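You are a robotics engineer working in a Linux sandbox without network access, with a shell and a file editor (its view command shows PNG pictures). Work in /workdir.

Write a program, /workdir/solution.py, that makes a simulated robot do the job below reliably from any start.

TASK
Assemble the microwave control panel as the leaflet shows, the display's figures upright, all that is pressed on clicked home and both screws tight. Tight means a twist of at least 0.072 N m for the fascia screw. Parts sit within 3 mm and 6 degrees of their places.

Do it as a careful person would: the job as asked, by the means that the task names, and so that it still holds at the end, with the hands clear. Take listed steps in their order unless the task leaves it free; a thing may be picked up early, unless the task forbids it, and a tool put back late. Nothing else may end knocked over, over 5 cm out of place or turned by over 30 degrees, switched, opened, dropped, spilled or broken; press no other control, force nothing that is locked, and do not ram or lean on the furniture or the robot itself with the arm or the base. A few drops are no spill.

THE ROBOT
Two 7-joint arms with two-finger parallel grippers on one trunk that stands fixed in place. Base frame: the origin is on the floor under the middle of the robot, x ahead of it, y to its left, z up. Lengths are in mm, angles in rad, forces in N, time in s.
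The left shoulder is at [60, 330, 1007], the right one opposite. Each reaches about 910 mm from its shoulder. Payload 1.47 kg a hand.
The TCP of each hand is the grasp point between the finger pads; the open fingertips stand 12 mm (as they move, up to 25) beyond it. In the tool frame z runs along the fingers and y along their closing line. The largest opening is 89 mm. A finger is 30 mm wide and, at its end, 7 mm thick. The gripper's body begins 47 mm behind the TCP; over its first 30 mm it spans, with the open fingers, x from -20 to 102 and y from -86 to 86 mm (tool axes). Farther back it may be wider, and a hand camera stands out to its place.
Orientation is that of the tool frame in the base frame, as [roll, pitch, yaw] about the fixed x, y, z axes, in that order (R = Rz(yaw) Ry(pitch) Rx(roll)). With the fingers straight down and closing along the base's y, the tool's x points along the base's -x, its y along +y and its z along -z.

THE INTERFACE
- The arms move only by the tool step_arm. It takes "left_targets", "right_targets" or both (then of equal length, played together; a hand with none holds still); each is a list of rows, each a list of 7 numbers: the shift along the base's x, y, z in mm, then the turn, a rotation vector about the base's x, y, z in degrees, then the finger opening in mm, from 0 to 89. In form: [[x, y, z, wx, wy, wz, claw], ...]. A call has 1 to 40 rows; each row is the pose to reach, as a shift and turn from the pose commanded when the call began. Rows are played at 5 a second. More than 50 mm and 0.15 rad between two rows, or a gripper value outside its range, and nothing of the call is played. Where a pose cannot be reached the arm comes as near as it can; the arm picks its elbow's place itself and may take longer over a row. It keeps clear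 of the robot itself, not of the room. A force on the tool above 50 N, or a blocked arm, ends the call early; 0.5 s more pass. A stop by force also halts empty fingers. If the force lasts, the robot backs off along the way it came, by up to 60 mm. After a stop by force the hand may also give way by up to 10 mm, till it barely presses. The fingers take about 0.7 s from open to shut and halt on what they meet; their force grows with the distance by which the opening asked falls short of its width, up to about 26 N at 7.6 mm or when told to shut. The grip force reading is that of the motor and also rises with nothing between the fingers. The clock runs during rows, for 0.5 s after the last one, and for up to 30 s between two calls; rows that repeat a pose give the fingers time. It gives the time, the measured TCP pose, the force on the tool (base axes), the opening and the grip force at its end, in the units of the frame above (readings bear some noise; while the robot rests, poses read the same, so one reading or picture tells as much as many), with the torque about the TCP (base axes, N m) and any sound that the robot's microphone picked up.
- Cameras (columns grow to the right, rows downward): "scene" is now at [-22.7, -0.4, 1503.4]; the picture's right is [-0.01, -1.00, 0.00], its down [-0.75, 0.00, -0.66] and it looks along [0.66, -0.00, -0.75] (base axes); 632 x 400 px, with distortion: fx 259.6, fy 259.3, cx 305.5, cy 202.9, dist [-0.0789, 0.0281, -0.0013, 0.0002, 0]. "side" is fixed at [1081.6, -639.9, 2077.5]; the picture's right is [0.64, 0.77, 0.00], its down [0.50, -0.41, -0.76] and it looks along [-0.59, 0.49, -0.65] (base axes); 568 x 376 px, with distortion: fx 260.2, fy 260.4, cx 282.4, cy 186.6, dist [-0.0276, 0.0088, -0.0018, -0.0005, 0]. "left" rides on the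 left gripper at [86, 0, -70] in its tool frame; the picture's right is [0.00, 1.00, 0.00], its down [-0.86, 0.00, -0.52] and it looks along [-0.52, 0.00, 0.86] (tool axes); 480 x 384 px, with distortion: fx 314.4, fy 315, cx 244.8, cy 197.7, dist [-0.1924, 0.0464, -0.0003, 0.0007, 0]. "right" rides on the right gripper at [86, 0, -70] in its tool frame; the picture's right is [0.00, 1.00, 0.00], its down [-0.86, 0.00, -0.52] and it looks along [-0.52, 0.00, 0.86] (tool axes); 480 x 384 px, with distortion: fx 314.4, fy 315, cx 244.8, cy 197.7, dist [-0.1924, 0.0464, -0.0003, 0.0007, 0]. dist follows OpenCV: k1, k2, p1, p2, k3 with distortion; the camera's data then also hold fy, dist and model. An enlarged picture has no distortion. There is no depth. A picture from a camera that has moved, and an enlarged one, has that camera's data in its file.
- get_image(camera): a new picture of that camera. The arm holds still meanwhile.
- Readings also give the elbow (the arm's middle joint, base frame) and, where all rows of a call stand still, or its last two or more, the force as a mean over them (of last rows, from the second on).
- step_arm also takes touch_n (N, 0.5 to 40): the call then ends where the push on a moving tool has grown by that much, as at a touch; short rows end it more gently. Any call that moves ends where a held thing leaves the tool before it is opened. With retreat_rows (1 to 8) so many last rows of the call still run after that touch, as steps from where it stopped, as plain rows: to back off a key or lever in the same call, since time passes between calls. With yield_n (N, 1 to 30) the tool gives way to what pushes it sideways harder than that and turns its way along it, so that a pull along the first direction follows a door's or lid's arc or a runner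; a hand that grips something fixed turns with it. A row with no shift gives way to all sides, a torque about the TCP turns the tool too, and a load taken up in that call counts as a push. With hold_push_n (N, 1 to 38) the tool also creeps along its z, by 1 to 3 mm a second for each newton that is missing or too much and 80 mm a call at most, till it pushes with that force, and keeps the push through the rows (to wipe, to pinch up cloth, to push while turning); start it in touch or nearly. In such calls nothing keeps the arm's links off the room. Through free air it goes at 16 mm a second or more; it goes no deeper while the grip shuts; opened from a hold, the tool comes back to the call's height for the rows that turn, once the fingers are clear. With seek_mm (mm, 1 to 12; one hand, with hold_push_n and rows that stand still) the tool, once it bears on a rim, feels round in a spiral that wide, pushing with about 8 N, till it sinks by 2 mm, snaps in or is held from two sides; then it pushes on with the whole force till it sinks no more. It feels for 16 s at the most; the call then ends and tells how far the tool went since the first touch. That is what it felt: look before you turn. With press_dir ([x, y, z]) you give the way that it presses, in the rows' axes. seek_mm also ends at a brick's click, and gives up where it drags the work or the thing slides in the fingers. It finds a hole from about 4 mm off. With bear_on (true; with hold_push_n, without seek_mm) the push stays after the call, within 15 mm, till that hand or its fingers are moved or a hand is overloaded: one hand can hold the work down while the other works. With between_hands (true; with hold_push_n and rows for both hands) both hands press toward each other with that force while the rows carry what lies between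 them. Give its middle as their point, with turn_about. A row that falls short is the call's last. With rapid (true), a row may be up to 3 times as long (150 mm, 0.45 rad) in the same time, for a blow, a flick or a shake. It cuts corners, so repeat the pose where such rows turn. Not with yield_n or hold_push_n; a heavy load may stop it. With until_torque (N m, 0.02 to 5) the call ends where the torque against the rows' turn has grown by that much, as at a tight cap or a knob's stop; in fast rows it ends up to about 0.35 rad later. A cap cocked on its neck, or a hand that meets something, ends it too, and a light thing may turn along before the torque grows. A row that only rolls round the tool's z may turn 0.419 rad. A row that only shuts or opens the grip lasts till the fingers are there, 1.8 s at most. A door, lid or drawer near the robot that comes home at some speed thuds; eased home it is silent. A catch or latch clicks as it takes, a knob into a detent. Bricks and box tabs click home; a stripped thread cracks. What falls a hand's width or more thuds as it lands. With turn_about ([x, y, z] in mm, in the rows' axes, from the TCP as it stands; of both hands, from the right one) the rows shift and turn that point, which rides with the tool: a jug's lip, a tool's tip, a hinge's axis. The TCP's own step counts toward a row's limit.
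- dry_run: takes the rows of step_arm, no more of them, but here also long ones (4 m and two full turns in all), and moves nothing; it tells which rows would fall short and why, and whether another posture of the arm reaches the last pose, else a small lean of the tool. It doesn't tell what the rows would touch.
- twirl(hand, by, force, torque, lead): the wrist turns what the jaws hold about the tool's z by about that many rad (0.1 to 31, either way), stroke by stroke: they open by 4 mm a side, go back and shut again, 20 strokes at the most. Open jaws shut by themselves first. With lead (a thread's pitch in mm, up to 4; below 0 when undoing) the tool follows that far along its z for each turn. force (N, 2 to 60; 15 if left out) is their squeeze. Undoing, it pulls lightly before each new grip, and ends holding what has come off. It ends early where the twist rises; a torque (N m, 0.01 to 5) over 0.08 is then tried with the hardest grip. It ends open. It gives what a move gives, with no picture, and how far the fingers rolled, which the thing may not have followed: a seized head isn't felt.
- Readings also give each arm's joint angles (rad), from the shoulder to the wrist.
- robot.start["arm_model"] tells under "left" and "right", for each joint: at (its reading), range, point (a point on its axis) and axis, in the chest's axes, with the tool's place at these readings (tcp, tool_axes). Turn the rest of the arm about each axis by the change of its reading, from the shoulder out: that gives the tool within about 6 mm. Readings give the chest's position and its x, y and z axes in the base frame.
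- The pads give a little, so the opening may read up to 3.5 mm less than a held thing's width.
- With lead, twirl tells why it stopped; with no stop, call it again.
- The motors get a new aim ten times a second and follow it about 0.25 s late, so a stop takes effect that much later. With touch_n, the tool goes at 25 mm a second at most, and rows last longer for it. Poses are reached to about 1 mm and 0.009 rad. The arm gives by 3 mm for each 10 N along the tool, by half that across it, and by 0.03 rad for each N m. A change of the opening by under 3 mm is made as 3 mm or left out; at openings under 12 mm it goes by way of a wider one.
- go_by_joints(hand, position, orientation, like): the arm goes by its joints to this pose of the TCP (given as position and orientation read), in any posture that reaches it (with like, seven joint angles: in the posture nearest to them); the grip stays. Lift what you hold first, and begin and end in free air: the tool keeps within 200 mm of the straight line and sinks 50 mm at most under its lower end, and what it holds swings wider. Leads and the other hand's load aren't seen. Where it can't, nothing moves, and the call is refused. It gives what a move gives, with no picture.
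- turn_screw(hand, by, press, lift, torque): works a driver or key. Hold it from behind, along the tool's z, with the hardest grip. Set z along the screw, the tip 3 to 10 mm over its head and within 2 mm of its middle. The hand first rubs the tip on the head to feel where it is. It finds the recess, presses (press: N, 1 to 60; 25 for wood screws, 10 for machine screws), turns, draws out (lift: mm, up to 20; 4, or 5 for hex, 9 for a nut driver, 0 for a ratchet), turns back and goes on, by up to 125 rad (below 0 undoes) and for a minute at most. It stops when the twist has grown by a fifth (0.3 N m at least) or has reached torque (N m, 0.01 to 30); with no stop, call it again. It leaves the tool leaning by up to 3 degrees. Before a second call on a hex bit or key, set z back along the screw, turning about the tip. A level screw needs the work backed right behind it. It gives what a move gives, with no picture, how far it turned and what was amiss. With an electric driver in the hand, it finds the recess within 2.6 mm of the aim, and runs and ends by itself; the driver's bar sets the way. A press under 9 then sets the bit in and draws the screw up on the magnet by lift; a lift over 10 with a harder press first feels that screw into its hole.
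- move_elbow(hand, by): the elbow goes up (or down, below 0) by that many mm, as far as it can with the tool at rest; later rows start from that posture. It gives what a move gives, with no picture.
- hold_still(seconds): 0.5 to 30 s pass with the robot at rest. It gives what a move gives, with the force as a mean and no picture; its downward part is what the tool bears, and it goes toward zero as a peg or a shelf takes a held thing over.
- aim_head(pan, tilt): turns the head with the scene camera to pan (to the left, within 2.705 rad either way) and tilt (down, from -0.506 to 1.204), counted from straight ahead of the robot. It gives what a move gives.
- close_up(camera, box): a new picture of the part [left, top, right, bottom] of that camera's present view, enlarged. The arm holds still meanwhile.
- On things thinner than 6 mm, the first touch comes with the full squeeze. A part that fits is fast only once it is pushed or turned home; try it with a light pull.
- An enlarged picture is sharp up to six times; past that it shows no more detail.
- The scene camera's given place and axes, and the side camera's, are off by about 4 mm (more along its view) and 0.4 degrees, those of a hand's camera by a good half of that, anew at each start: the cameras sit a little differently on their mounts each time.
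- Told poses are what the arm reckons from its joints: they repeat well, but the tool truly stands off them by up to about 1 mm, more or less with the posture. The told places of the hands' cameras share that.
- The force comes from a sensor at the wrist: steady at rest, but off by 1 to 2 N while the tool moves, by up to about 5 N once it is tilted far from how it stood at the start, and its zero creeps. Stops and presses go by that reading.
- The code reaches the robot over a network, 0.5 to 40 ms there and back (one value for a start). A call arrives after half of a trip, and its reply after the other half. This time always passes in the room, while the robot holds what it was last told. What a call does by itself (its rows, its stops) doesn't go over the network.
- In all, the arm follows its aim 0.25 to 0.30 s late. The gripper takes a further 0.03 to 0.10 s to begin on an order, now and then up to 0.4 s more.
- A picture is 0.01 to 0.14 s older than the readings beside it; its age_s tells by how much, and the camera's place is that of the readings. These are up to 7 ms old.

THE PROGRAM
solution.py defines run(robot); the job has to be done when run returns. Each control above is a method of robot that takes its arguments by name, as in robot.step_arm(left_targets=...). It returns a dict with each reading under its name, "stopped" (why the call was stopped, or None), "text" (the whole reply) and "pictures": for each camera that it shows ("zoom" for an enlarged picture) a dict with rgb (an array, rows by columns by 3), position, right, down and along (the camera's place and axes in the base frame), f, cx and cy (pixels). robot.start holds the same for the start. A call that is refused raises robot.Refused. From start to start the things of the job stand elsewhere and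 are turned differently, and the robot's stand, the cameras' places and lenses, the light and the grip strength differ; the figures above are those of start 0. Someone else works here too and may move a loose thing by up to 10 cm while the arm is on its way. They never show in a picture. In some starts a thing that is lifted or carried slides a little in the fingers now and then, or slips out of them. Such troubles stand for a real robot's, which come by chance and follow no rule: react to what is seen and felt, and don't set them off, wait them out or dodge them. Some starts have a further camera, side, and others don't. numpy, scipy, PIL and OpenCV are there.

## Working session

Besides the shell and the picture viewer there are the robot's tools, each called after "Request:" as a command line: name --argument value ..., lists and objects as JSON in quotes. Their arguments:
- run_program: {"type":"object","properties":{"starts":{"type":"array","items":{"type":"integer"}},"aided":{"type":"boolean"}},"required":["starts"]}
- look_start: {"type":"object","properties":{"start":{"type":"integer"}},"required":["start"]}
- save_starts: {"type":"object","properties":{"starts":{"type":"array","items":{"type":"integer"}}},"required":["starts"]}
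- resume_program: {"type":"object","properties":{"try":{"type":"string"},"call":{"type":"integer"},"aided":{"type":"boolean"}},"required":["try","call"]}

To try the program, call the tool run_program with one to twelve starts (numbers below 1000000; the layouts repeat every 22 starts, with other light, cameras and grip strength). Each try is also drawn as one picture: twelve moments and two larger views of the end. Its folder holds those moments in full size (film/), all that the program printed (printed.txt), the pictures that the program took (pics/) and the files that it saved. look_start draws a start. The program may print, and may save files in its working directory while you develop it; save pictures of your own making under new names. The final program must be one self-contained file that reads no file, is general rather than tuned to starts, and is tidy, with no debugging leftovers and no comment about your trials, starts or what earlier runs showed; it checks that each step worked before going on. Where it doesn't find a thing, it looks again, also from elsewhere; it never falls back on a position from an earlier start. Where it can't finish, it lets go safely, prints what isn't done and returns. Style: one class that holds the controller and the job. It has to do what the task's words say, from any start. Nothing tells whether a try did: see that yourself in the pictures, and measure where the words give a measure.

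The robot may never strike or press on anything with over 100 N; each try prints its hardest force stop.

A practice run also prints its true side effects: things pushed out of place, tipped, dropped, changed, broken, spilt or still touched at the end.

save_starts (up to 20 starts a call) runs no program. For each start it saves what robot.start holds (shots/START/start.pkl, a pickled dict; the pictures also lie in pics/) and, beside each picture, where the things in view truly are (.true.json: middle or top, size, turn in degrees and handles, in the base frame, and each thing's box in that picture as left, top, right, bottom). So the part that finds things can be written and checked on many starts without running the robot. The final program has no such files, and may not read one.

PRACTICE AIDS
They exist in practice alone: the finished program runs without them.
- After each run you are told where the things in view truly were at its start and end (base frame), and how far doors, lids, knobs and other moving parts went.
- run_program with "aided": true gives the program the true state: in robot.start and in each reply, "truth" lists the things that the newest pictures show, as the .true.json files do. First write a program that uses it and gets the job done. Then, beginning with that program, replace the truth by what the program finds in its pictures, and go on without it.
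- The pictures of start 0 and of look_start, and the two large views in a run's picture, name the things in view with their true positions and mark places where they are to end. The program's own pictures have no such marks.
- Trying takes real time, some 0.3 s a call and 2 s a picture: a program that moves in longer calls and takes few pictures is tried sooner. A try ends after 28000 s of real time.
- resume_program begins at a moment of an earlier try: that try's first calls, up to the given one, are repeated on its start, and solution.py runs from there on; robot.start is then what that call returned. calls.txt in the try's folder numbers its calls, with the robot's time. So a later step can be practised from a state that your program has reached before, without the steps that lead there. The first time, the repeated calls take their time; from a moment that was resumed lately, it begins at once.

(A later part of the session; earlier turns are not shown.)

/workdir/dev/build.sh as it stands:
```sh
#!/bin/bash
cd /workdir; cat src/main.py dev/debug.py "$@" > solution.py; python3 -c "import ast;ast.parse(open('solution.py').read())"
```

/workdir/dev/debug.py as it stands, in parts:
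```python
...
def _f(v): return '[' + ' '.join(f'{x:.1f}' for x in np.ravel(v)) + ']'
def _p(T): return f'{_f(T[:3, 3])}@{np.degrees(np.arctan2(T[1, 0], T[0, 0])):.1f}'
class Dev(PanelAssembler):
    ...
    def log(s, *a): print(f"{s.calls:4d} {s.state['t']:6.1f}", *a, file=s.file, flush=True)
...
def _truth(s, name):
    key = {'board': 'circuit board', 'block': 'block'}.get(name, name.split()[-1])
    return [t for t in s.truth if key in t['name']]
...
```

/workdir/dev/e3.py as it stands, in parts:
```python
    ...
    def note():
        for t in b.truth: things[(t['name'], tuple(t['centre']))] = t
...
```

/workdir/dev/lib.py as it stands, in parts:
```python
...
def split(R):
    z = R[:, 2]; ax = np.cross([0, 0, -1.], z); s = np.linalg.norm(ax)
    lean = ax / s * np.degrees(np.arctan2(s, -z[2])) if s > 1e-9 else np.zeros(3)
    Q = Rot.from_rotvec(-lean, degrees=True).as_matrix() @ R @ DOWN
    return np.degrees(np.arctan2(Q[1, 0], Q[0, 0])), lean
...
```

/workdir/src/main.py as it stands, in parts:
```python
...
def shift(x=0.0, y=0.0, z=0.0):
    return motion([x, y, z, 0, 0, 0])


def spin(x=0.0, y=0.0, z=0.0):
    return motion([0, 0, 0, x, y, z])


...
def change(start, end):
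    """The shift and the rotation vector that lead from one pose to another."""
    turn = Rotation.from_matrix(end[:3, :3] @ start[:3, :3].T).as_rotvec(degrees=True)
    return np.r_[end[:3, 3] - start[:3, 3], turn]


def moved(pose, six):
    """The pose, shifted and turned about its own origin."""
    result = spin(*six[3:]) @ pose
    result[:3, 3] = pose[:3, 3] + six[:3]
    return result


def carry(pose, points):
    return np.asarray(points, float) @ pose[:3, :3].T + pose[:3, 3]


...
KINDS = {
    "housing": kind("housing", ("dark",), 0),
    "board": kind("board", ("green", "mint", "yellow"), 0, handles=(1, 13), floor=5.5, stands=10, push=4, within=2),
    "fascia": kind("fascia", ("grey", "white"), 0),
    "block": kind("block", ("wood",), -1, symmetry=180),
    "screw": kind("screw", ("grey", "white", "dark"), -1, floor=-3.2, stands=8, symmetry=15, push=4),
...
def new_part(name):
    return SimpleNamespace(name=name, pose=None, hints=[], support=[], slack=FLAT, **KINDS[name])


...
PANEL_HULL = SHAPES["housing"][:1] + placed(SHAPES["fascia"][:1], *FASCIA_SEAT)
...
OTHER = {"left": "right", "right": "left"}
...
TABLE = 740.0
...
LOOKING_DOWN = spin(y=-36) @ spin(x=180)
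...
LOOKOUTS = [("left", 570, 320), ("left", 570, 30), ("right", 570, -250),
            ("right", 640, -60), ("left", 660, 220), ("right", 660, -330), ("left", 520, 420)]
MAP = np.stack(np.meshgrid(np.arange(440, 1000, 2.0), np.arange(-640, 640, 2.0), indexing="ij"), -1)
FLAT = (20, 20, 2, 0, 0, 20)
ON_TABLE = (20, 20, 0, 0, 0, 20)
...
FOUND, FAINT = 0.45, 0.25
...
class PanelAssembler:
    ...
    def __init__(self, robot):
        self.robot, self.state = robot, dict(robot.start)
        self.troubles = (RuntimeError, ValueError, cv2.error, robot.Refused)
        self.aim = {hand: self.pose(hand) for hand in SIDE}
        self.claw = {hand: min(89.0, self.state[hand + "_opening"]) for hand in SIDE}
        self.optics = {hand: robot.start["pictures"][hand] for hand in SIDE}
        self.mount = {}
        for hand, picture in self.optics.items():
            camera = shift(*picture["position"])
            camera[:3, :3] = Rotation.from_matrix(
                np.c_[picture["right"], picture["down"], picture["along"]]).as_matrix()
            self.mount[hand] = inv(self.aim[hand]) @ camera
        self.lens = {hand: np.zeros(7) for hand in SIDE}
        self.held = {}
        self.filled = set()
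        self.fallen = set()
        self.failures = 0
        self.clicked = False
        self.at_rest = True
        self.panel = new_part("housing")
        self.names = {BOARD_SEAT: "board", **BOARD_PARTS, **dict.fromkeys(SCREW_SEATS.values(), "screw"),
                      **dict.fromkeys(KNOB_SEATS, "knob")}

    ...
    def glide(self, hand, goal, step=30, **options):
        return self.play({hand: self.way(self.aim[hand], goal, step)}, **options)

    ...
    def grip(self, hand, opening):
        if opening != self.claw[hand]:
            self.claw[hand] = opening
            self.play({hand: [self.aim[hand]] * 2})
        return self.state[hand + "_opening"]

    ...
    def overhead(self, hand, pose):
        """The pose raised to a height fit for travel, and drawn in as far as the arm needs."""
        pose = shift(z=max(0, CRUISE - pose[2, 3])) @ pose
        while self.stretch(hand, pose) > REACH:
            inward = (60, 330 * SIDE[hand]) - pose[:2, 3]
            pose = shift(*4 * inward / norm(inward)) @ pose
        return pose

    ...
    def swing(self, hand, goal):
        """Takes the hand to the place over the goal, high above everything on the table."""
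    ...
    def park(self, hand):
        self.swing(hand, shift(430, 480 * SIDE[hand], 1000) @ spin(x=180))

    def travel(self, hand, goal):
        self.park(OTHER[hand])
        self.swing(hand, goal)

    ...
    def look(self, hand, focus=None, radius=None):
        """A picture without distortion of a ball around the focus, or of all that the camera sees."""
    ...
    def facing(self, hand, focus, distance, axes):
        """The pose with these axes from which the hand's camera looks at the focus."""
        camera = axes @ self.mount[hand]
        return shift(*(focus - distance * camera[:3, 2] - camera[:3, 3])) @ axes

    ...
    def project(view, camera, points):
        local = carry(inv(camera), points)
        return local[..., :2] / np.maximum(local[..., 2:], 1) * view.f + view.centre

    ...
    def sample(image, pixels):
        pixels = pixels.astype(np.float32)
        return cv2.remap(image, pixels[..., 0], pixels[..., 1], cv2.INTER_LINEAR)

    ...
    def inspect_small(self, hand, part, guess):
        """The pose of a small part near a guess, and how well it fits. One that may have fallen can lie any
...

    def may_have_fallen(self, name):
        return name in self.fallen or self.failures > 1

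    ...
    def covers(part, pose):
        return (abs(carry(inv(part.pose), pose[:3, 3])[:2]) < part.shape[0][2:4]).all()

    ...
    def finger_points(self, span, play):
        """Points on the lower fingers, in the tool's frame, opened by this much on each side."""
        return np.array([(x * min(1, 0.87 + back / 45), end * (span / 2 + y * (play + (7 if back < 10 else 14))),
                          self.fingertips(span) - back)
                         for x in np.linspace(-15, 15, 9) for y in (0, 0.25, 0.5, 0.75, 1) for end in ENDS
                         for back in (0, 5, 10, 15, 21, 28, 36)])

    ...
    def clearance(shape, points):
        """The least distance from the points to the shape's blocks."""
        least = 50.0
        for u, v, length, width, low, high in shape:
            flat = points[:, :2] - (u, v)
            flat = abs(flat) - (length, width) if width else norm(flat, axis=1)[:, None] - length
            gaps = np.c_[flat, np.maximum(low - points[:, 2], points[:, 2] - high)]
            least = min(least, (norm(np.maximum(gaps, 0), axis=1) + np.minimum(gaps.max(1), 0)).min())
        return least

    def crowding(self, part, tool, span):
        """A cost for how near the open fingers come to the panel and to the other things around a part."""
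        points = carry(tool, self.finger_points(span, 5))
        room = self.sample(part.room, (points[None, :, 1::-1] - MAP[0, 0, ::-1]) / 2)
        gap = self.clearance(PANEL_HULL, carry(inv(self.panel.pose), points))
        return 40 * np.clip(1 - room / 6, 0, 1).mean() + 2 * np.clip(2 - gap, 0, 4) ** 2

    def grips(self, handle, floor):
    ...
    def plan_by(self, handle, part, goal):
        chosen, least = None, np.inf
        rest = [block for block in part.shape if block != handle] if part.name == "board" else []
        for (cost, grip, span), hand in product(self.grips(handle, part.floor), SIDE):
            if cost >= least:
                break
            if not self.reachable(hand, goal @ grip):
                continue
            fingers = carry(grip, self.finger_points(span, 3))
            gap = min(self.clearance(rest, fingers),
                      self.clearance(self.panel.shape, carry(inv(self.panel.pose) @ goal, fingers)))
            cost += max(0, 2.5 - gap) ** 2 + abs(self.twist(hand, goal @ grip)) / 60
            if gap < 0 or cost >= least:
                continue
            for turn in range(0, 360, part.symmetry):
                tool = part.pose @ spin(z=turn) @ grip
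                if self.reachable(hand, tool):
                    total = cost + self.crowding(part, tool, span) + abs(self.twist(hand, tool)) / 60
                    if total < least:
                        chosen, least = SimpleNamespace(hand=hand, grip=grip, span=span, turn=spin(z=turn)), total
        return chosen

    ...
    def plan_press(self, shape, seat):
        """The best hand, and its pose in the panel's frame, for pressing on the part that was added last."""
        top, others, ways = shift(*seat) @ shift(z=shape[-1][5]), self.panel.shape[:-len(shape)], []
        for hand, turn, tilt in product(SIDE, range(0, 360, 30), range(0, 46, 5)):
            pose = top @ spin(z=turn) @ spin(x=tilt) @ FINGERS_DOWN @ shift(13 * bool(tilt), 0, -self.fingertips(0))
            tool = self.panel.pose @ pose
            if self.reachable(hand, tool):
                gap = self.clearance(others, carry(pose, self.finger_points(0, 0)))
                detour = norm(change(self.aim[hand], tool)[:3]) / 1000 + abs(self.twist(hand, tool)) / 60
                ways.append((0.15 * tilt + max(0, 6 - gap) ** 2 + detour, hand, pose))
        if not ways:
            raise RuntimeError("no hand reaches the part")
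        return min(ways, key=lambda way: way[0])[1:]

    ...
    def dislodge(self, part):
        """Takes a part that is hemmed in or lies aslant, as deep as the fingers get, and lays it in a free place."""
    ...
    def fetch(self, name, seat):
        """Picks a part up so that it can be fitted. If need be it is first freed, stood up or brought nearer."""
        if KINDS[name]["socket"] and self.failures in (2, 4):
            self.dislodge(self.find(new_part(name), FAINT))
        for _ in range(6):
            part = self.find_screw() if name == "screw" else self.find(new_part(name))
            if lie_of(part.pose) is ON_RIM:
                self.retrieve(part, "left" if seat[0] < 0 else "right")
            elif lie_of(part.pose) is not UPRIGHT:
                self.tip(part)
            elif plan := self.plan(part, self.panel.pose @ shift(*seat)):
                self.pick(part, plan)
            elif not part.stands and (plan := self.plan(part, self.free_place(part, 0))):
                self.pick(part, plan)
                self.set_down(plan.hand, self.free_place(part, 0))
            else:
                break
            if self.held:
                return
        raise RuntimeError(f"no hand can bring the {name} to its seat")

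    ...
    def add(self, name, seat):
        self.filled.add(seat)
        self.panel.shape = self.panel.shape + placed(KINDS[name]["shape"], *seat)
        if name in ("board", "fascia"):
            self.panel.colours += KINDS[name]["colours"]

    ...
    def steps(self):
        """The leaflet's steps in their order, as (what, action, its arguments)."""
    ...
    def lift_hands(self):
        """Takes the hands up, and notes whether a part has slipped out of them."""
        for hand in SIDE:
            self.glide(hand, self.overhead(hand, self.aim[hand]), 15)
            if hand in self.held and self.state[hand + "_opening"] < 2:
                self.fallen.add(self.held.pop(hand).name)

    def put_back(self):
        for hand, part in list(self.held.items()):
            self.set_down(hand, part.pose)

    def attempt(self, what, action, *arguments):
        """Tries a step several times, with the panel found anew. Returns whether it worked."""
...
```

```bash
cd /workdir; python3 - <<'EOF'
s = open('src/main.py').read()
def rep(a, b):
    global s
    assert s.count(a) == 1, a
    s = s.replace(a, b)
rep('''        self.fallen = set()
''', '''        self.fallen = set()
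        self.before = {}
''')
rep('''FLAT = (20''', '''OVER_PANEL = np.mgrid[-176:177:2, -36:37:2, 14:64:2].reshape(3, -1).T
FLAT = (20''')
rep('''    def may_have_fallen(self, name):''', '''    def watch(self, focus):
        """Two pictures of the whole panel, from the right and from the left."""
        views = []
        for lean in (18, -18):
            self.travel("left", self.facing("left", focus, 420, spin(x=lean) @ LOOKING_DOWN))
            views.append(self.look("left", focus, 170))
        return SimpleNamespace(focus=focus, views=views)

    def novelty(self, before, now, points):
        """How much of the picture around each point has changed from one view to another from the same place."""
        difference = np.log(now.image + 12) - np.log(before.image + 12)
        difference = norm(difference - np.median(difference, (0, 1)), axis=2)
        changed = cv2.morphologyEx(np.clip(difference / 0.25 - 0.3, 0, 1), cv2.MORPH_OPEN, np.ones((3, 3)))
        pixels = self.project(now, now.camera, points)
        return self.sample(cv2.GaussianBlur(changed, (0, 0), 5), pixels.reshape(19 * 2 - 1, -1, 2)).ravel()

    def find_on_panel(self, part, before):
        """Looks for a part where the panel has changed since it was watched. Returns whether it lies there."""
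        views, cells = self.watch(before.focus).views, carry(self.panel.pose, OVER_PANEL)
        score = np.prod([self.novelty(*pair, cells) for pair in zip(before.views, views)], 0)
        score *= self.clearance(self.panel.shape, OVER_PANEL) > 3
        self.note(part, before, views, score)
        if score.max() < 0.1:
            return False
        u, v, z = OVER_PANEL[score.argmax()]
        column = np.array([(u, v, height) for height in np.arange(z, z - 12, -0.5)])
        foot = column[np.argmax(np.r_[self.clearance(self.panel.shape, column[:-1]), 0] < 0.5)]
        guess = self.panel.pose @ shift(*foot)
        pose, quality = self.inspect_small("left", part, guess)
        self.note2(guess, pose, quality)
        part.pose = pose if quality > FAINT else guess
        self.swing("left", self.facing("left", np.array([*LOOKOUTS[1][1:], TABLE]), 480, LOOKING_DOWN))
        part.room = self.room(self.look("left"), part.shape, guess)
        return True

    def may_have_fallen(self, name):''')
rep('''        """The least distance from the points to the shape's blocks."""
        least = 50.0
''', '''        """The distance from each point to the nearest of the shape's blocks."""
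        least = np.full(len(points), 50.0)
''')
rep('''            least = min(least, (norm(np.maximum(gaps, 0), axis=1) + np.minimum(gaps.max(1), 0)).min())
''', '''            least = np.minimum(least, norm(np.maximum(gaps, 0), axis=1) + np.minimum(gaps.max(1), 0))
''')
rep('''        points = carry(tool, self.finger_points(span, 5))
        room = self.sample(part.room, (points[None, :, 1::-1] - MAP[0, 0, ::-1]) / 2)
        gap = self.clearance(PANEL_HULL, carry(inv(self.panel.pose), points))
        return 40 * np.clip(1 - room / 6, 0, 1).mean() + 2 * np.clip(2 - gap, 0, 4) ** 2
''', '''        points, on_panel = carry(tool, self.finger_points(span, 5)), self.covers(self.panel, part.pose)
        room = 6 if on_panel else self.sample(part.room, (points[None, :, 1::-1] - MAP[0, 0, ::-1]) / 2)
        gap = self.clearance(self.panel.shape if on_panel else PANEL_HULL, carry(inv(self.panel.pose), points)).min()
        return 40 * np.clip(1 - room / 6, 0, 1).mean() + 2 * np.clip(2 - gap, 0, 4) ** 2
''')
rep('''            gap = min(self.clearance(rest, fingers),
                      self.clearance(self.panel.shape, carry(inv(self.panel.pose) @ goal, fingers)))
''', '''            gap = min(self.clearance(rest, fingers).min(),
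                      self.clearance(self.panel.shape, carry(inv(self.panel.pose) @ goal, fingers)).min())
''')
rep('''carry(pose, self.finger_points(0, 0)))
''', '''carry(pose, self.finger_points(0, 0))).min()
''')
rep('''        if KINDS[name]["socket"] and self.failures in (2, 4):
            self.dislodge''', '''        if name != "board" and seat not in self.before:
            self.before[seat] = self.watch(carry(self.panel.pose, (0, 0, 25)))
        elif name != "board" and self.may_have_fallen(name) and self.find_on_panel(part := new_part(name), self.before[seat]):
            self.dislodge(part)
        elif KINDS[name]["socket"] and self.failures in (2, 4):
            self.dislodge''')
open('src/main.py', 'w').write(s)
EOF
sed -n '1,/^def restore/p' dev/debug.py | cut -c1-200 | head -60
```

```text
import pickle, traceback, time as _time
np.set_printoptions(precision=2, suppress=True, linewidth=200)
def _f(v): return '[' + ' '.join(f'{x:.1f}' for x in np.ravel(v)) + ']'
def _p(T): return f'{_f(T[:3, 3])}@{np.degrees(np.arctan2(T[1, 0], T[0, 0])):.1f}'
class Dev(PanelAssembler):
    def __init__(s, robot):
        s.file = open('log.txt', 'w'); s.n = 0; s.calls = CALLS0; s.depth = 0; s.truth = []; s.t0 = _time.time()
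        super().__init__(robot)
    def log(s, *a): print(f"{s.calls:4d} {s.state['t']:6.1f}", *a, file=s.file, flush=True)
    def call(s, control, **k):
        r = super().call(control, **k)
        s.calls += 1
        if r.get('truth'): s.truth = r['truth']
        if k.get('hold_push_n', 0) > 5: s.log('      hold', k['hold_push_n'], _f(s.force('left' if 'left_targets' in k else 'right')))
        if k.get('until_torque'):
            h = 'left' if 'left_targets' in k else 'right'
            if 'hold_push_n' in k or r.get('stopped'): s.look(h, carry(s.pose(h), (0, 0, 25)), 14)
            s.log('      turn', k['until_torque'], bool(r.get('stopped')), _f(s.force(h)), _near(s, 'screw', s.pose(h))[18:], r.get('stopped'))
        if r.get('heard'): s.log('      HEARD', r['heard'])
        if r.get('stopped') and 'changed by as much' not in r['stopped'] and not k.get('until_torque'): s.log('      STOP', control, r['stopped'][:200])
        if control == 'twirl': h = k['hand']; s.look(h, carry(s.pose(h), (0, 0, 25)), 14); s.log('      twirl', round(k['by'], 1), k.get('lead'), r.get('fingers rolled'), r.get('strokes'), bool(r.get(
        return r
    def overlay(s, view, shape, pose):
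        cam, P, N, g, c = s.edges(view, shape, pose, 0.7); im = np.clip(view.image[:, :, ::-1] * 1.3, 0, 255).astype(np.uint8).copy()
        for q, gi, ci in zip(s.project(view, cam, P), g, c): cv2.circle(im, tuple((q * 16).astype(int)), 16, (0, 255, 0) if abs(gi) < .35 and ci > .5 else (0, 0, 255) if ci > .5 else (255, 128, 0), -1
        return im
    def fit(s, shape, pose, views, *a, **k):
        if traceback.extract_stack()[-2].name == 'match': return super().fit(shape, pose, views, *a, **k)
        if 'pivot' in k and len(views) == 1 and a and a[0][3]:
            r = super().fit(shape, pose, views, *a, **k); s.fits = getattr(s, 'fits', []) + [(r[1], len(getattr(s, 'fits', [])), r[0], shape, pose, views)]; return r
        return s.match(shape, pose, views, *a, fn=PanelAssembler.fit, **k)
    def match(s, shape, pose, views, *a, fn=PanelAssembler.match, **k):
        p, q = fn(s, shape, pose, views, *a, **k); s.n += 1
        who = [f.name for f in traceback.extract_stack() if f.name[0] != '<' and f.name not in ('fit', 'match', 'best')][-1]
        s.log(f'    m{s.n:03d} {who} q={q:.2f}', _p(p), 'd', _f(change(pose, p)))
        cv2.imwrite(f'm{s.n:03d}.jpg', np.hstack([s.overlay(v, shape, p) for v in views[:3]]))
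        if KEEP: pickle.dump((shape, pose, [SimpleNamespace(**{**vars(v), 'image': v.image.astype(np.float16)}) for v in views], a, k, s.truth), open(f'm{s.n:03d}.pkl', 'wb'))
        return p, q
    def checkpoint(s, tag):
        pickle.dump({k: v for k, v in vars(s).items() if k not in ('robot', 'file', 'state') and not callable(v)} | {'model': s.robot.start['arm_model']}, open(f'cp{s.calls}.pkl', 'wb')); s.log('CHECK
def _wrap(name, show):
    def f(s, *a, **k):
        try: r = getattr(PanelAssembler, name)(s, *a, **k)
        except Exception as e:
            if name == 'measure_held': _fits(s)
            s.log('  FAIL', name, repr(e)[:200]); raise
        t = show(s, r, *a)
        if t is not None: s.log(' ', name, t)
        return r
    if hasattr(PanelAssembler, name): setattr(Dev, name, f)
def _tilt(T): return np.degrees(np.arccos(np.clip(-T[2, 2], -1, 1)))
def _truth(s, name):
    key = {'board': 'circuit board', 'block': 'block'}.get(name, name.split()[-1])
    return [t for t in s.truth if key in t['name']]
def _near(s, name, T):
    ts = _truth(s, name)
    if not ts: return ''
    t = min(ts, key=lambda t: norm(np.array(t['centre'][:2]) - T[:2, 3]))
```

```bash
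cd /workdir; cat > dev/droppanel.py <<'EOF'
def _note(s, part, before, views, score):
    t = [x for x in _truth(s, part.name) if len(part.name.split()) == 1 or part.name.split()[0] in x['name']]
    loc = [(_f(carry(inv(s.panel.pose), x['centre'])), x.get('tilt')) for x in t]
    s.log('  NOVEL', part.name, f'{score.max():.2f}', OVER_PANEL[score.argmax()], 'truth', loc)
    h = lambda vs: [SimpleNamespace(**{**vars(v), 'image': v.image.astype(np.float16)}) for v in vs]
    pickle.dump((part.name, h(before.views), h(views), s.panel, t), open(f'nov{s.calls:04d}.pkl', 'wb'))
Dev.note = _note
Dev.note2 = lambda s, g, p, q: s.log('  NOVEL2', _p(g), _p(p), f'{q:.2f}')
def run(robot):
    d = Dev(robot); fetch = d.fetch; done = {}
    seed = int(abs(robot.start['left_position'][0]) * 10) + SEED; rng = np.random.default_rng(seed)
    late = rng.random() < 0.5
    def fake(name, seat):
        if _time.time() - d.t0 > LIMIT: raise SystemExit
        fetch(name, seat)
        if name == 'board' or done.get(seat, 0) >= (1 if late else 2) or late and name == 'display': return
        done[seat] = done.get(seat, 0) + 1; (h, part), = d.held.items()
        d.park(OTHER[h])
        a = d.overhead(h, d.aim[h]); b = d.overhead(h, d.panel.pose @ shift(*seat) @ inv(part.in_hand))
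        for _ in range(200):
            f = rng.uniform(0, 1); p = moved(a, change(a, b) * f)
            if abs(carry(inv(d.panel.pose), (p @ part.in_hand)[:3, 3])[:2] / (170, 22)).max() < 1: break
        d.travel(h, p); d.glide(h, moved(d.aim[h], np.r_[0, 0, -rng.uniform(15, 48), rng.normal(0, 5, 3)]))
        print('dropped', name, round(f, 2)); d.log('DROP', name, f, _p(inv(d.panel.pose) @ d.pose(h) @ part.in_hand))
        d.held.pop(h); d.grip(h, part.span + 12); d.fallen.add(name); d.failures = 0
        raise RuntimeError('dropped')
    d.fetch = fake
    skip = ('tighten', 'buzzer', 'relay', 'right screw', 'button 2', 'button 4') if late else ('fascia', 'screw', 'button', 'knob')
    try:
        for step in list(d.steps()):
            if not any(k in step[0] for k in skip) and not d.attempt(*step):
                print('GAVE UP', step[0]); d.lift_hands(); d.put_back()
                if 'board' in step[0] or 'fascia' in step[0]: break
    except SystemExit: pass
SEED = 1; LIMIT = 1500
EOF
dev/build.sh dev/droppanel.py; sed -n '/^def _near/,/^def restore/p' dev/debug.py | cut -c1-160 | grep -n "attempt\|step\|clearance"
```

```text
36:def _attempt(s, what, action, *a):
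37:    s.step += 1
38:    if s.step <= s.skip: return True
39:    if s.step > STOP: raise SystemExit
40:    s.log('STEP', s.step, what); r = PanelAssembler.attempt(s, what, action, *a); s.checkpoint(f'real {_time.time() - s.t0:.0f}'); return r
41:Dev.attempt = _attempt; Dev.step = 0; Dev.skip = 0
```

Request:
run_program --starts '[0,1,2,3,4,11,12,13,14,15,16,17]' --aided true

```text
start 0: the program ran to its end; ended at 1471 s after 1038 calls; force stops 0; side effects: none; picture: runs/105_start0/film.png
truly, at the start (base frame, mm): panel housing middle [608.0, 13.0, 759.0], turned -72.0 degrees; panel circuit board middle [741.0, 29.0, 768.0], turned -89.0 degrees; panel fascia middle [818.0, 6.0, 755.0], turned -93.0 degrees; display module middle [625.0, 312.0, 751.0], turned -60.0 degrees; plug-in relay middle [672.0, 218.0, 748.0], turned -90.0 degrees; plug-in relay middle [593.0, 395.0, 748.0], turned -120.0 degrees; buzzer middle [641.0, 413.0, 747.0], turned -75.0 degrees; blue panel button middle [744.0, -180.0, 746.0], turned -92.0 degrees; yellow panel button middle [567.0, -229.0, 746.0], turned -113.0 degrees; white panel button middle [641.0, -315.0, 746.0], turned -109.0 degrees; red panel button middle [698.0, -195.0, 746.0], turned -86.0 degrees; green panel button middle [557.0, -271.0, 746.0], turned -89.0 degrees; panel knob middle [688.0, 324.0, 748.0], turned -73.0 degrees; panel knob middle [762.0, 415.0, 748.0], turned -73.0 degrees; fascia screw middle [720.0, -250.0, 757.0], turned -116.0 degrees
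truly, at the end (base frame, mm): panel housing middle [608.0, 13.0, 759.0], turned -72.0 degrees; panel circuit board middle [607.0, 13.0, 774.0], turned -72.0 degrees; panel fascia middle [818.0, 6.0, 755.0], turned -93.0 degrees; display module middle [670.0, 154.0, 752.0], turned -6.0 degrees; plug-in relay middle [717.0, -24.0, 748.0], turned 22.0 degrees; plug-in relay middle [627.0, -12.0, 767.0], turned 109.0 degrees; buzzer middle [651.0, -81.0, 765.0], turned 13.0 degrees; blue panel button middle [744.0, -180.0, 746.0], turned -92.0 degrees; yellow panel button middle [567.0, -229.0, 746.0], turned -113.0 degrees; red panel button middle [698.0, -195.0, 746.0], turned -86.0 degrees; green panel button middle [557.0, -271.0, 746.0], turned -89.0 degrees; panel knob middle [688.0, 324.0, 748.0], turned -73.0 degrees; panel knob middle [762.0, 415.0, 748.0], turned -73.0 degrees; fascia screw middle [720.0, -250.0, 757.0], turned -116.0 degrees; fascia screw block middle [712.0, -266.0, 748.0], turned -116.0 degrees; board rest middle [742.0, 28.0, 745.0], turned -89.0 degrees
dropped display 0.81
Try 1 to click a display on failed: dropped.
Try 2 to click a display on failed: the fingers did not get the display.
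Try 3 to click a display on failed: the fingers did not get the display.
Try 4 to click a display on failed: the fingers did not get the display.
Try 5 to click a display on failed: the fingers did not get the display.
Try 6 to click a display on failed: the fingers did not get the display.
GAVE UP click a display on
dropped buzzer 0.97
Try 1 to click a buzzer on failed: dropped.
dropped buzzer 0.64
Try 1 to click a buzzer on failed: dropped.
dropped relay 0.99
Try 1 to click a relay on failed: dropped.
dropped relay 0.95
Try 1 to click a relay on failed: dropped.
dropped relay 0.72
Try 1 to click a relay on failed: dropped.
dropped relay 0.22
Try 1 to click a relay on failed: dropped.
Try 2 to click a relay on failed: the right arm stopped on its way: stopped (right hand): the held thing left the tool; the commanded pose is now the measured one.
Try 3 to click a relay on failed: the fingers did not get the relay.

start 1: the program ran to its end; ended at 1003 s after 754 calls; force stops 0; side effects: none; picture: runs/105_start1/film.png
truly, at the start (base frame, mm): panel housing middle [643.0, 70.0, 759.0], turned -85.0 degrees; panel circuit board middle [740.0, 50.0, 768.0], turned -90.0 degrees; panel fascia middle [822.0, 78.0, 755.0], turned -94.0 degrees; display module middle [610.0, 300.0, 751.0], turned -63.0 degrees; plug-in relay middle [678.0, 282.0, 748.0], turned -82.0 degrees; plug-in relay middle [628.0, 366.0, 748.0], turned -71.0 degrees; buzzer middle [603.0, 447.0, 747.0], turned -50.0 degrees; blue panel button middle [741.0, -251.0, 746.0], turned -63.0 degrees; yellow panel button middle [564.0, -164.0, 746.0], turned -86.0 degrees; white panel button middle [602.0, -272.0, 746.0], turned -88.0 degrees; red panel button middle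 [707.0, -153.0, 746.0], turned -95.0 degrees; green panel button middle [719.0, -193.0, 746.0], turned -88.0 degrees; panel knob middle [719.0, 332.0, 748.0], turned -116.0 degrees; panel knob middle [774.0, 387.0, 748.0], turned -104.0 degrees; fascia screw middle [772.0, -192.0, 757.0], turned -98.0 degrees; purple screwdriver middle [615.0, -378.0, 755.0], turned 14.0 degrees
truly, at the end (base frame, mm): panel housing middle [643.0, 70.0, 759.0], turned -84.0 degrees; panel circuit board middle [642.0, 70.0, 774.0], turned -84.0 degrees; panel fascia middle [822.0, 78.0, 755.0], turned -94.0 degrees; display module middle [715.0, 228.0, 752.0], turned -33.0 degrees; plug-in relay middle [728.0, -3.0, 750.0], turned -28.0 degrees; plug-in relay middle [707.0, 76.0, 748.0], turned -19.0 degrees; buzzer middle [642.0, 47.0, 765.0], turned 139.0 degrees; blue panel button middle [741.0, -251.0, 746.0], turned -63.0 degrees; yellow panel button middle [564.0, -164.0, 746.0], turned -86.0 degrees; white panel button middle [602.0, -272.0, 746.0], turned -88.0 degrees; red panel button middle [707.0, -153.0, 746.0], turned -95.0 degrees; green panel button middle [719.0, -193.0, 746.0], turned -88.0 degrees; panel knob middle [719.0, 332.0, 748.0], turned -116.0 degrees; panel knob middle [774.0, 387.0, 748.0], turned -104.0 degrees; fascia screw middle [777.0, -156.0, 757.0], turned -98.0 degrees; fascia screw middle [772.0, -192.0, 757.0], turned -98.0 degrees
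dropped display 0.97
Try 1 to click a display on failed: dropped.
Try 2 to click a display on failed: the fingers did not get the display.
Try 3 to click a display on failed: the fingers did not get the display.
Try 4 to click a display on failed: the fingers did not get the display.
Try 5 to click a display on failed: the fingers did not get the display.
Try 6 to click a display on failed: the fingers did not get the display.
GAVE UP click a display on
dropped buzzer 0.88
Try 1 to click a buzzer on failed: dropped.
Try 2 to click a buzzer on failed: the fingers did not get the buzzer.
Try 3 to click a buzzer on failed: the fingers did not get the buzzer.
Try 4 to click a buzzer on failed: the fingers did not get the buzzer.
Try 5 to click a buzzer on failed: the fingers did not get the buzzer.
Try 6 to click a buzzer on failed: the fingers did not get the buzzer.
GAVE UP click a buzzer on
dropped relay 0.98
Try 1 to click a relay on failed: dropped.
Try 2 to click a relay on failed: the fingers did not get the relay.
Try 3 to click a relay on failed: the fingers did not get the relay.
Try 4 to click a relay on failed: the fingers did not get the relay.
Try 5 to click a relay on failed: the fingers did not get the relay.
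Try 6 to click a relay on failed: the fingers did not get the relay.
GAVE UP click a relay on
dropped relay 0.81
Try 1 to click a relay on failed: dropped.
Try 2 to click a relay on failed: the fingers did not get the relay.
Try 3 to click a relay on failed: the fingers did not get the relay.
Try 4 to click a relay on failed: the fingers did not get the relay.
Try 5 to click a relay on failed: the fingers did not get the relay.
Try 6 to click a relay on failed: the fingers did not get the relay.
GAVE UP click a relay on

start 2: the program ran to its end; ended at 1430 s after 1032 calls; force stops 0; side effects: none; picture: runs/105_start2/film.png
truly, at the start (base frame, mm): panel housing middle [600.0, 32.0, 759.0], turned -97.0 degrees; panel circuit board middle [718.0, 21.0, 768.0], turned -87.0 degrees; panel fascia middle [824.0, -54.0, 755.0], turned -93.0 degrees; display module middle [612.0, 343.0, 751.0], turned -100.0 degrees; plug-in relay middle [732.0, 205.0, 748.0], turned -79.0 degrees; plug-in relay middle [568.0, 387.0, 748.0], turned -124.0 degrees; buzzer middle [678.0, 403.0, 747.0], turned -108.0 degrees; blue panel button middle [549.0, -196.0, 746.0], turned -95.0 degrees; yellow panel button middle [611.0, -200.0, 746.0], turned -116.0 degrees; white panel button middle [664.0, -299.0, 746.0], turned -104.0 degrees; red panel button middle [653.0, -212.0, 746.0], turned -93.0 degrees; green panel button middle [592.0, -274.0, 746.0], turned -109.0 degrees; panel knob middle [676.0, 345.0, 748.0], turned -118.0 degrees; panel knob middle [744.0, 299.0, 748.0], turned -100.0 degrees; fascia screw middle [704.0, -194.0, 757.0], turned -75.0 degrees; fascia screw middle [713.0, -229.0, 757.0], turned -75.0 degrees
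truly, at the end (base frame, mm): panel housing middle [600.0, 32.0, 759.0], turned -97.0 degrees; panel circuit board middle [599.0, 32.0, 774.0], turned -97.0 degrees; panel fascia middle [599.0, 32.0, 767.0], turned -97.0 degrees; display module middle [608.0, 102.0, 770.0], turned -97.0 degrees; plug-in relay middle [732.0, 205.0, 748.0], turned -79.0 degrees; plug-in relay middle [568.0, 387.0, 748.0], turned -124.0 degrees; buzzer middle [678.0, 403.0, 747.0], turned -108.0 degrees; blue panel button middle [589.0, 48.0, 789.0], turned -80.0 degrees; yellow panel button middle [611.0, -200.0, 746.0], turned -116.0 degrees; white panel button middle [583.0, -4.0, 789.0], turned -60.0 degrees; red panel button middle [653.0, -212.0, 746.0], turned -93.0 degrees; green panel button middle [531.0, -99.0, 746.0], turned 153.0 degrees; panel knob middle [584.0, -93.0, 792.0], turned -152.0 degrees; panel knob middle [638.0, 180.0, 790.0], turned -108.0 degrees; fascia screw middle [619.0, 189.0, 782.0], turned 61.0 degrees; fascia screw middle [713.0, -229.0, 757.0], turned -75.0 degrees
dropped screw 0.96
Try 1 to set the left screw in failed: dropped.
dropped blue button 0.37
Try 1 to click button 1 on failed: dropped.
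dropped white button 0.89
Try 1 to click button 3 on failed: dropped.
dropped green button 0.84
Try 1 to click button 5 on failed: dropped.
Try 2 to click button 5 on failed: the fingers did not get the green button.
Try 3 to click button 5 on failed: the fingers did not get the green button.
Try 4 to click button 5 on failed: the fingers did not get the green button.
Try 5 to click button 5 on failed: the fingers did not get the green button.
Try 6 to click button 5 on failed: the fingers did not get the green button.
GAVE UP click button 5 on
dropped knob 0.84
Try 1 to click knob 1 on failed: dropped.
Try 2 to click knob 1 on failed: the fingers did not get the knob.
Try 3 to click knob 1 on failed: the fingers did not get the knob.
Try 4 to click knob 1 on failed: the fingers did not get the knob.
Try 5 to click knob 1 on failed: the fingers did not get the knob.
Try 6 to click knob 1 on failed: the fingers did not get the knob.
GAVE UP click knob 1 on
dropped knob 0.56
Try 1 to click knob 2 on failed: dropped.
Try 2 to click knob 2 on failed: the fingers did not get the knob.

start 3: the program ran to its end; ended at 1336 s after 961 calls; force stops 0; side effects: none; picture: runs/105_start3/film.png
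truly, at the start (base frame, mm): panel housing middle [611.0, 50.0, 759.0], turned -90.0 degrees; panel circuit board middle [749.0, 17.0, 768.0], turned -89.0 degrees; panel fascia middle [832.0, -16.0, 755.0], turned -86.0 degrees; display module middle [643.0, 307.0, 751.0], turned -116.0 degrees; plug-in relay middle [783.0, 197.0, 748.0], turned -71.0 degrees; plug-in relay middle [633.0, 391.0, 748.0], turned -59.0 degrees; buzzer middle [715.0, 407.0, 747.0], turned -118.0 degrees; blue panel button middle [575.0, -203.0, 746.0], turned -80.0 degrees; yellow panel button middle [542.0, -155.0, 746.0], turned -72.0 degrees; white panel button middle [525.0, -214.0, 746.0], turned -115.0 degrees; red panel button middle [693.0, -98.0, 746.0], turned -67.0 degrees; green panel button middle [559.0, -250.0, 746.0], turned -73.0 degrees; panel knob middle [730.0, 234.0, 748.0], turned -76.0 degrees; panel knob middle [858.0, 368.0, 748.0], turned -123.0 degrees; fascia screw middle [734.0, -177.0, 757.0], turned -82.0 degrees; fascia screw middle [738.0, -212.0, 757.0], turned -82.0 degrees
truly, at the end (base frame, mm): panel housing middle [610.0, 50.0, 759.0], turned -90.0 degrees; panel circuit board middle [610.0, 50.0, 774.0], turned -90.0 degrees; panel fascia middle [610.0, 50.0, 767.0], turned -90.0 degrees; display module middle [610.0, 120.0, 769.0], turned -90.0 degrees; plug-in relay middle [783.0, 197.0, 748.0], turned -71.0 degrees; plug-in relay middle [633.0, 391.0, 748.0], turned -59.0 degrees; buzzer middle [715.0, 407.0, 747.0], turned -118.0 degrees; blue panel button middle [598.0, 64.0, 789.0], turned -16.0 degrees; yellow panel button middle [542.0, -155.0, 746.0], turned -72.0 degrees; red panel button middle [693.0, -98.0, 746.0], turned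 -67.0 degrees; green panel button middle [598.0, -40.0, 789.0], turned -55.0 degrees; panel knob middle [626.0, 187.0, 790.0], turned -58.0 degrees; panel knob middle [858.0, 368.0, 748.0], turned -123.0 degrees; fascia screw middle [611.0, 208.0, 782.0], turned -72.0 degrees; fascia screw middle [538.0, 156.0, 743.0], turned 9.0 degrees; purple screwdriver middle [746.0, -317.0, 755.0], turned 5.0 degrees
dropped screw 0.97
Try 1 to set the left screw in failed: dropped.
Try 2 to set the left screw in failed: the screw does not go into its seat.
dropped blue button 0.71
Try 1 to click button 1 on failed: dropped.
Try 2 to click button 1 on failed: the fingers did not get the blue button.
Try 3 to click button 1 on failed: the fingers did not get the blue button.
dropped white button 0.97
Try 1 to click button 3 on failed: dropped.
Try 2 to click button 3 on failed: the fingers did not get the white button.
Try 3 to click button 3 on failed: the fingers did not get the white button.
Try 4 to click button 3 on failed: the fingers did not get the white button.
Try 5 to click button 3 on failed: the fingers did not get the white button.
Try 6 to click button 3 on failed: the fingers did not get the white button.
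GAVE UP click button 3 on
dropped green button 0.92
Try 1 to click button 5 on failed: dropped.
dropped knob 0.87
Try 1 to click knob 1 on failed: dropped.

start 4: the program ran to its end; ended at 1365 s after 1003 calls; force stops 0; side effects: none; picture: runs/105_start4/film.png
truly, at the start (base frame, mm): panel housing middle [598.0, 49.0, 759.0], turned -85.0 degrees; panel circuit board middle [707.0, 88.0, 768.0], turned -91.0 degrees; panel fascia middle [830.0, 46.0, 755.0], turned -89.0 degrees; display module middle [606.0, 310.0, 751.0], turned -68.0 degrees; plug-in relay middle [680.0, 269.0, 748.0], turned -100.0 degrees; plug-in relay middle [787.0, 247.0, 748.0], turned -101.0 degrees; buzzer middle [725.0, 401.0, 747.0], turned -118.0 degrees; blue panel button middle [756.0, -140.0, 746.0], turned -100.0 degrees; yellow panel button middle [524.0, -90.0, 746.0], turned -91.0 degrees; white panel button middle [618.0, -206.0, 746.0], turned -123.0 degrees; red panel button middle [622.0, -162.0, 746.0], turned -118.0 degrees; green panel button middle [565.0, -277.0, 746.0], turned -99.0 degrees; panel knob middle [901.0, 199.0, 748.0], turned -100.0 degrees; panel knob middle [646.0, 376.0, 748.0], turned -67.0 degrees; fascia screw middle [730.0, -211.0, 757.0], turned -103.0 degrees; fascia screw middle [722.0, -246.0, 757.0], turned -103.0 degrees
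truly, at the end (base frame, mm): panel housing middle [597.0, 49.0, 759.0], turned -85.0 degrees; panel circuit board middle [597.0, 49.0, 774.0], turned -85.0 degrees; panel fascia middle [597.0, 49.0, 767.0], turned -85.0 degrees; display module middle [591.0, 119.0, 770.0], turned -86.0 degrees; plug-in relay middle [680.0, 269.0, 748.0], turned -100.0 degrees; plug-in relay middle [787.0, 247.0, 748.0], turned -101.0 degrees; buzzer middle [725.0, 401.0, 747.0], turned -118.0 degrees; blue panel button middle [584.0, 62.0, 789.0], turned -100.0 degrees; yellow panel button middle [524.0, -90.0, 746.0], turned -91.0 degrees; white panel button middle [588.0, 10.0, 789.0], turned -95.0 degrees; red panel button middle [622.0, -162.0, 746.0], turned -118.0 degrees; green panel button middle [592.0, -42.0, 789.0], turned -98.0 degrees; panel knob middle [607.0, -76.0, 792.0], turned -138.0 degrees; panel knob middle [587.0, 175.0, 792.0], turned 15.0 degrees; fascia screw middle [585.0, 207.0, 782.0], turned -70.0 degrees; fascia screw middle [613.0, 103.0, 785.0], turned -132.0 degrees
dropped screw 0.8
Try 1 to set the left screw in failed: dropped.
dropped blue button 0.84
Try 1 to click button 1 on failed: dropped.
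dropped white button 0.45
Try 1 to click button 3 on failed: dropped.
Try 2 to click button 3 on failed: the fingers did not get the white button.
dropped green button 0.82
Try 1 to click button 5 on failed: dropped.
dropped knob 0.99
Try 1 to click knob 1 on failed: dropped.
dropped knob 0.97
Try 1 to click knob 2 on failed: dropped.

start 11: the program ran to its end; ended at 1432 s after 1061 calls; force stops 0; side effects: none; picture: runs/105_start11/film.png
truly, at the start (base frame, mm): panel housing middle [632.0, 78.0, 759.0], turned -94.0 degrees; panel circuit board middle [731.0, 55.0, 768.0], turned -88.0 degrees; panel fascia middle [855.0, 30.0, 755.0], turned -100.0 degrees; display module middle [544.0, 259.0, 751.0], turned -74.0 degrees; plug-in relay middle [727.0, 315.0, 748.0], turned -116.0 degrees; plug-in relay middle [640.0, 287.0, 748.0], turned -115.0 degrees; buzzer middle [605.0, 410.0, 747.0], turned -124.0 degrees; blue panel button middle [607.0, -140.0, 746.0], turned -60.0 degrees; yellow panel button middle [551.0, -61.0, 746.0], turned -61.0 degrees; white panel button middle [668.0, -306.0, 746.0], turned -112.0 degrees; red panel button middle [557.0, -150.0, 746.0], turned -80.0 degrees; green panel button middle [650.0, -238.0, 746.0], turned -115.0 degrees; panel knob middle [801.0, 313.0, 748.0], turned -94.0 degrees; panel knob middle [749.0, 364.0, 748.0], turned -101.0 degrees; fascia screw middle [715.0, -230.0, 757.0], turned -85.0 degrees
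truly, at the end (base frame, mm): panel housing middle [632.0, 78.0, 759.0], turned -94.0 degrees; panel circuit board middle [632.0, 79.0, 774.0], turned -94.0 degrees; panel fascia middle [855.0, 30.0, 755.0], turned -100.0 degrees; display module middle [543.0, 259.0, 751.0], turned -71.0 degrees; plug-in relay middle [532.0, -6.0, 748.0], turned -180.0 degrees; plug-in relay middle [634.0, 63.0, 766.0], turned 53.0 degrees; buzzer middle [637.0, -25.0, 765.0], turned 54.0 degrees; blue panel button middle [607.0, -140.0, 746.0], turned -60.0 degrees; yellow panel button middle [551.0, -61.0, 746.0], turned -61.0 degrees; red panel button middle [557.0, -150.0, 746.0], turned -80.0 degrees; green panel button middle [650.0, -238.0, 746.0], turned -115.0 degrees; panel knob middle [801.0, 313.0, 748.0], turned -94.0 degrees; panel knob middle [749.0, 364.0, 748.0], turned -101.0 degrees; fascia screw middle [715.0, -230.0, 757.0], turned -85.0 degrees; purple screwdriver middle [661.0, -371.0, 755.0], turned -13.0 degrees; board rest middle [731.0, 55.0, 745.0], turned -88.0 degrees
Try 1 to lay the board in failed: the part slipped out of the fingers.
Try 1 to click a display on failed: the part slipped out of the fingers.
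Try 2 to click a display on failed: the fingers did not get the display.
Try 3 to click a display on failed: the fingers did not get the display.
Try 4 to click a display on failed: the fingers did not get the display.
Try 5 to click a display on failed: the fingers did not get the display.
Try 6 to click a display on failed: the fingers did not get the display.
GAVE UP click a display on
dropped buzzer 0.69
Try 1 to click a buzzer on failed: dropped.
dropped buzzer 0.81
Try 1 to click a buzzer on failed: dropped.
Try 2 to click a buzzer on failed: it is not where it was seen.
dropped relay 0.94
Try 1 to click a relay on failed: dropped.
Try 2 to click a relay on failed: the fingers did not get the relay.
Try 3 to click a relay on failed: the fingers did not get the relay.
Try 4 to click a relay on failed: the fingers did not get the relay.
Try 5 to click a relay on failed: the fingers did not get the relay.
Try 6 to click a relay on failed: the fingers did not get the relay.
GAVE UP click a relay on
dropped relay 0.86
Try 1 to click a relay on failed: dropped.
dropped relay 0.74
Try 1 to click a relay on failed: dropped.
Try 2 to click a relay on failed: it found no way there; nothing moved.

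start 12: the program ran to its end; ended at 1516 s after 1112 calls; force stops 0; side effects: cp relay0 on the floor; picture: runs/105_start12/film.png
truly, at the start (base frame, mm): panel housing middle [637.0, 59.0, 759.0], turned -93.0 degrees; panel circuit board middle [747.0, 68.0, 768.0], turned -87.0 degrees; panel fascia middle [862.0, 84.0, 755.0], turned -87.0 degrees; display module middle [607.0, 334.0, 751.0], turned -103.0 degrees; plug-in relay middle [562.0, 171.0, 748.0], turned -68.0 degrees; plug-in relay middle [643.0, 275.0, 748.0], turned -62.0 degrees; buzzer middle [763.0, 308.0, 747.0], turned -76.0 degrees; blue panel button middle [691.0, -273.0, 746.0], turned -99.0 degrees; yellow panel button middle [539.0, -201.0, 746.0], turned -60.0 degrees; white panel button middle [552.0, -258.0, 746.0], turned -102.0 degrees; red panel button middle [665.0, -206.0, 746.0], turned -90.0 degrees; green panel button middle [624.0, -157.0, 746.0], turned -123.0 degrees; panel knob middle [726.0, 262.0, 748.0], turned -74.0 degrees; panel knob middle [781.0, 375.0, 748.0], turned -109.0 degrees; board rest middle [747.0, 68.0, 745.0], turned -87.0 degrees
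truly, at the end (base frame, mm): panel housing middle [637.0, 59.0, 759.0], turned -93.0 degrees; panel circuit board middle [636.0, 59.0, 774.0], turned -93.0 degrees; panel fascia middle [862.0, 84.0, 755.0], turned -87.0 degrees; display module middle [553.0, 82.0, 752.0], turned 3.0 degrees; plug-in relay middle [610.0, -606.0, 8.0], turned -146.0 degrees; plug-in relay middle [646.0, 29.0, 767.0], turned -93.0 degrees; buzzer middle [643.0, -44.0, 765.0], turned -119.0 degrees; white panel button middle [552.0, -258.0, 746.0], turned -102.0 degrees; green panel button middle [624.0, -157.0, 746.0], turned -123.0 degrees; panel knob middle [726.0, 262.0, 748.0], turned -74.0 degrees; panel knob middle [781.0, 375.0, 748.0], turned -109.0 degrees; board rest middle [748.0, 68.0, 745.0], turned -87.0 degrees
dropped display 0.98
Try 1 to click a display on failed: dropped.
Try 2 to click a display on failed: the fingers did not get the display.
Try 3 to click a display on failed: the fingers did not get the display.
Try 4 to click a display on failed: the fingers did not get the display.
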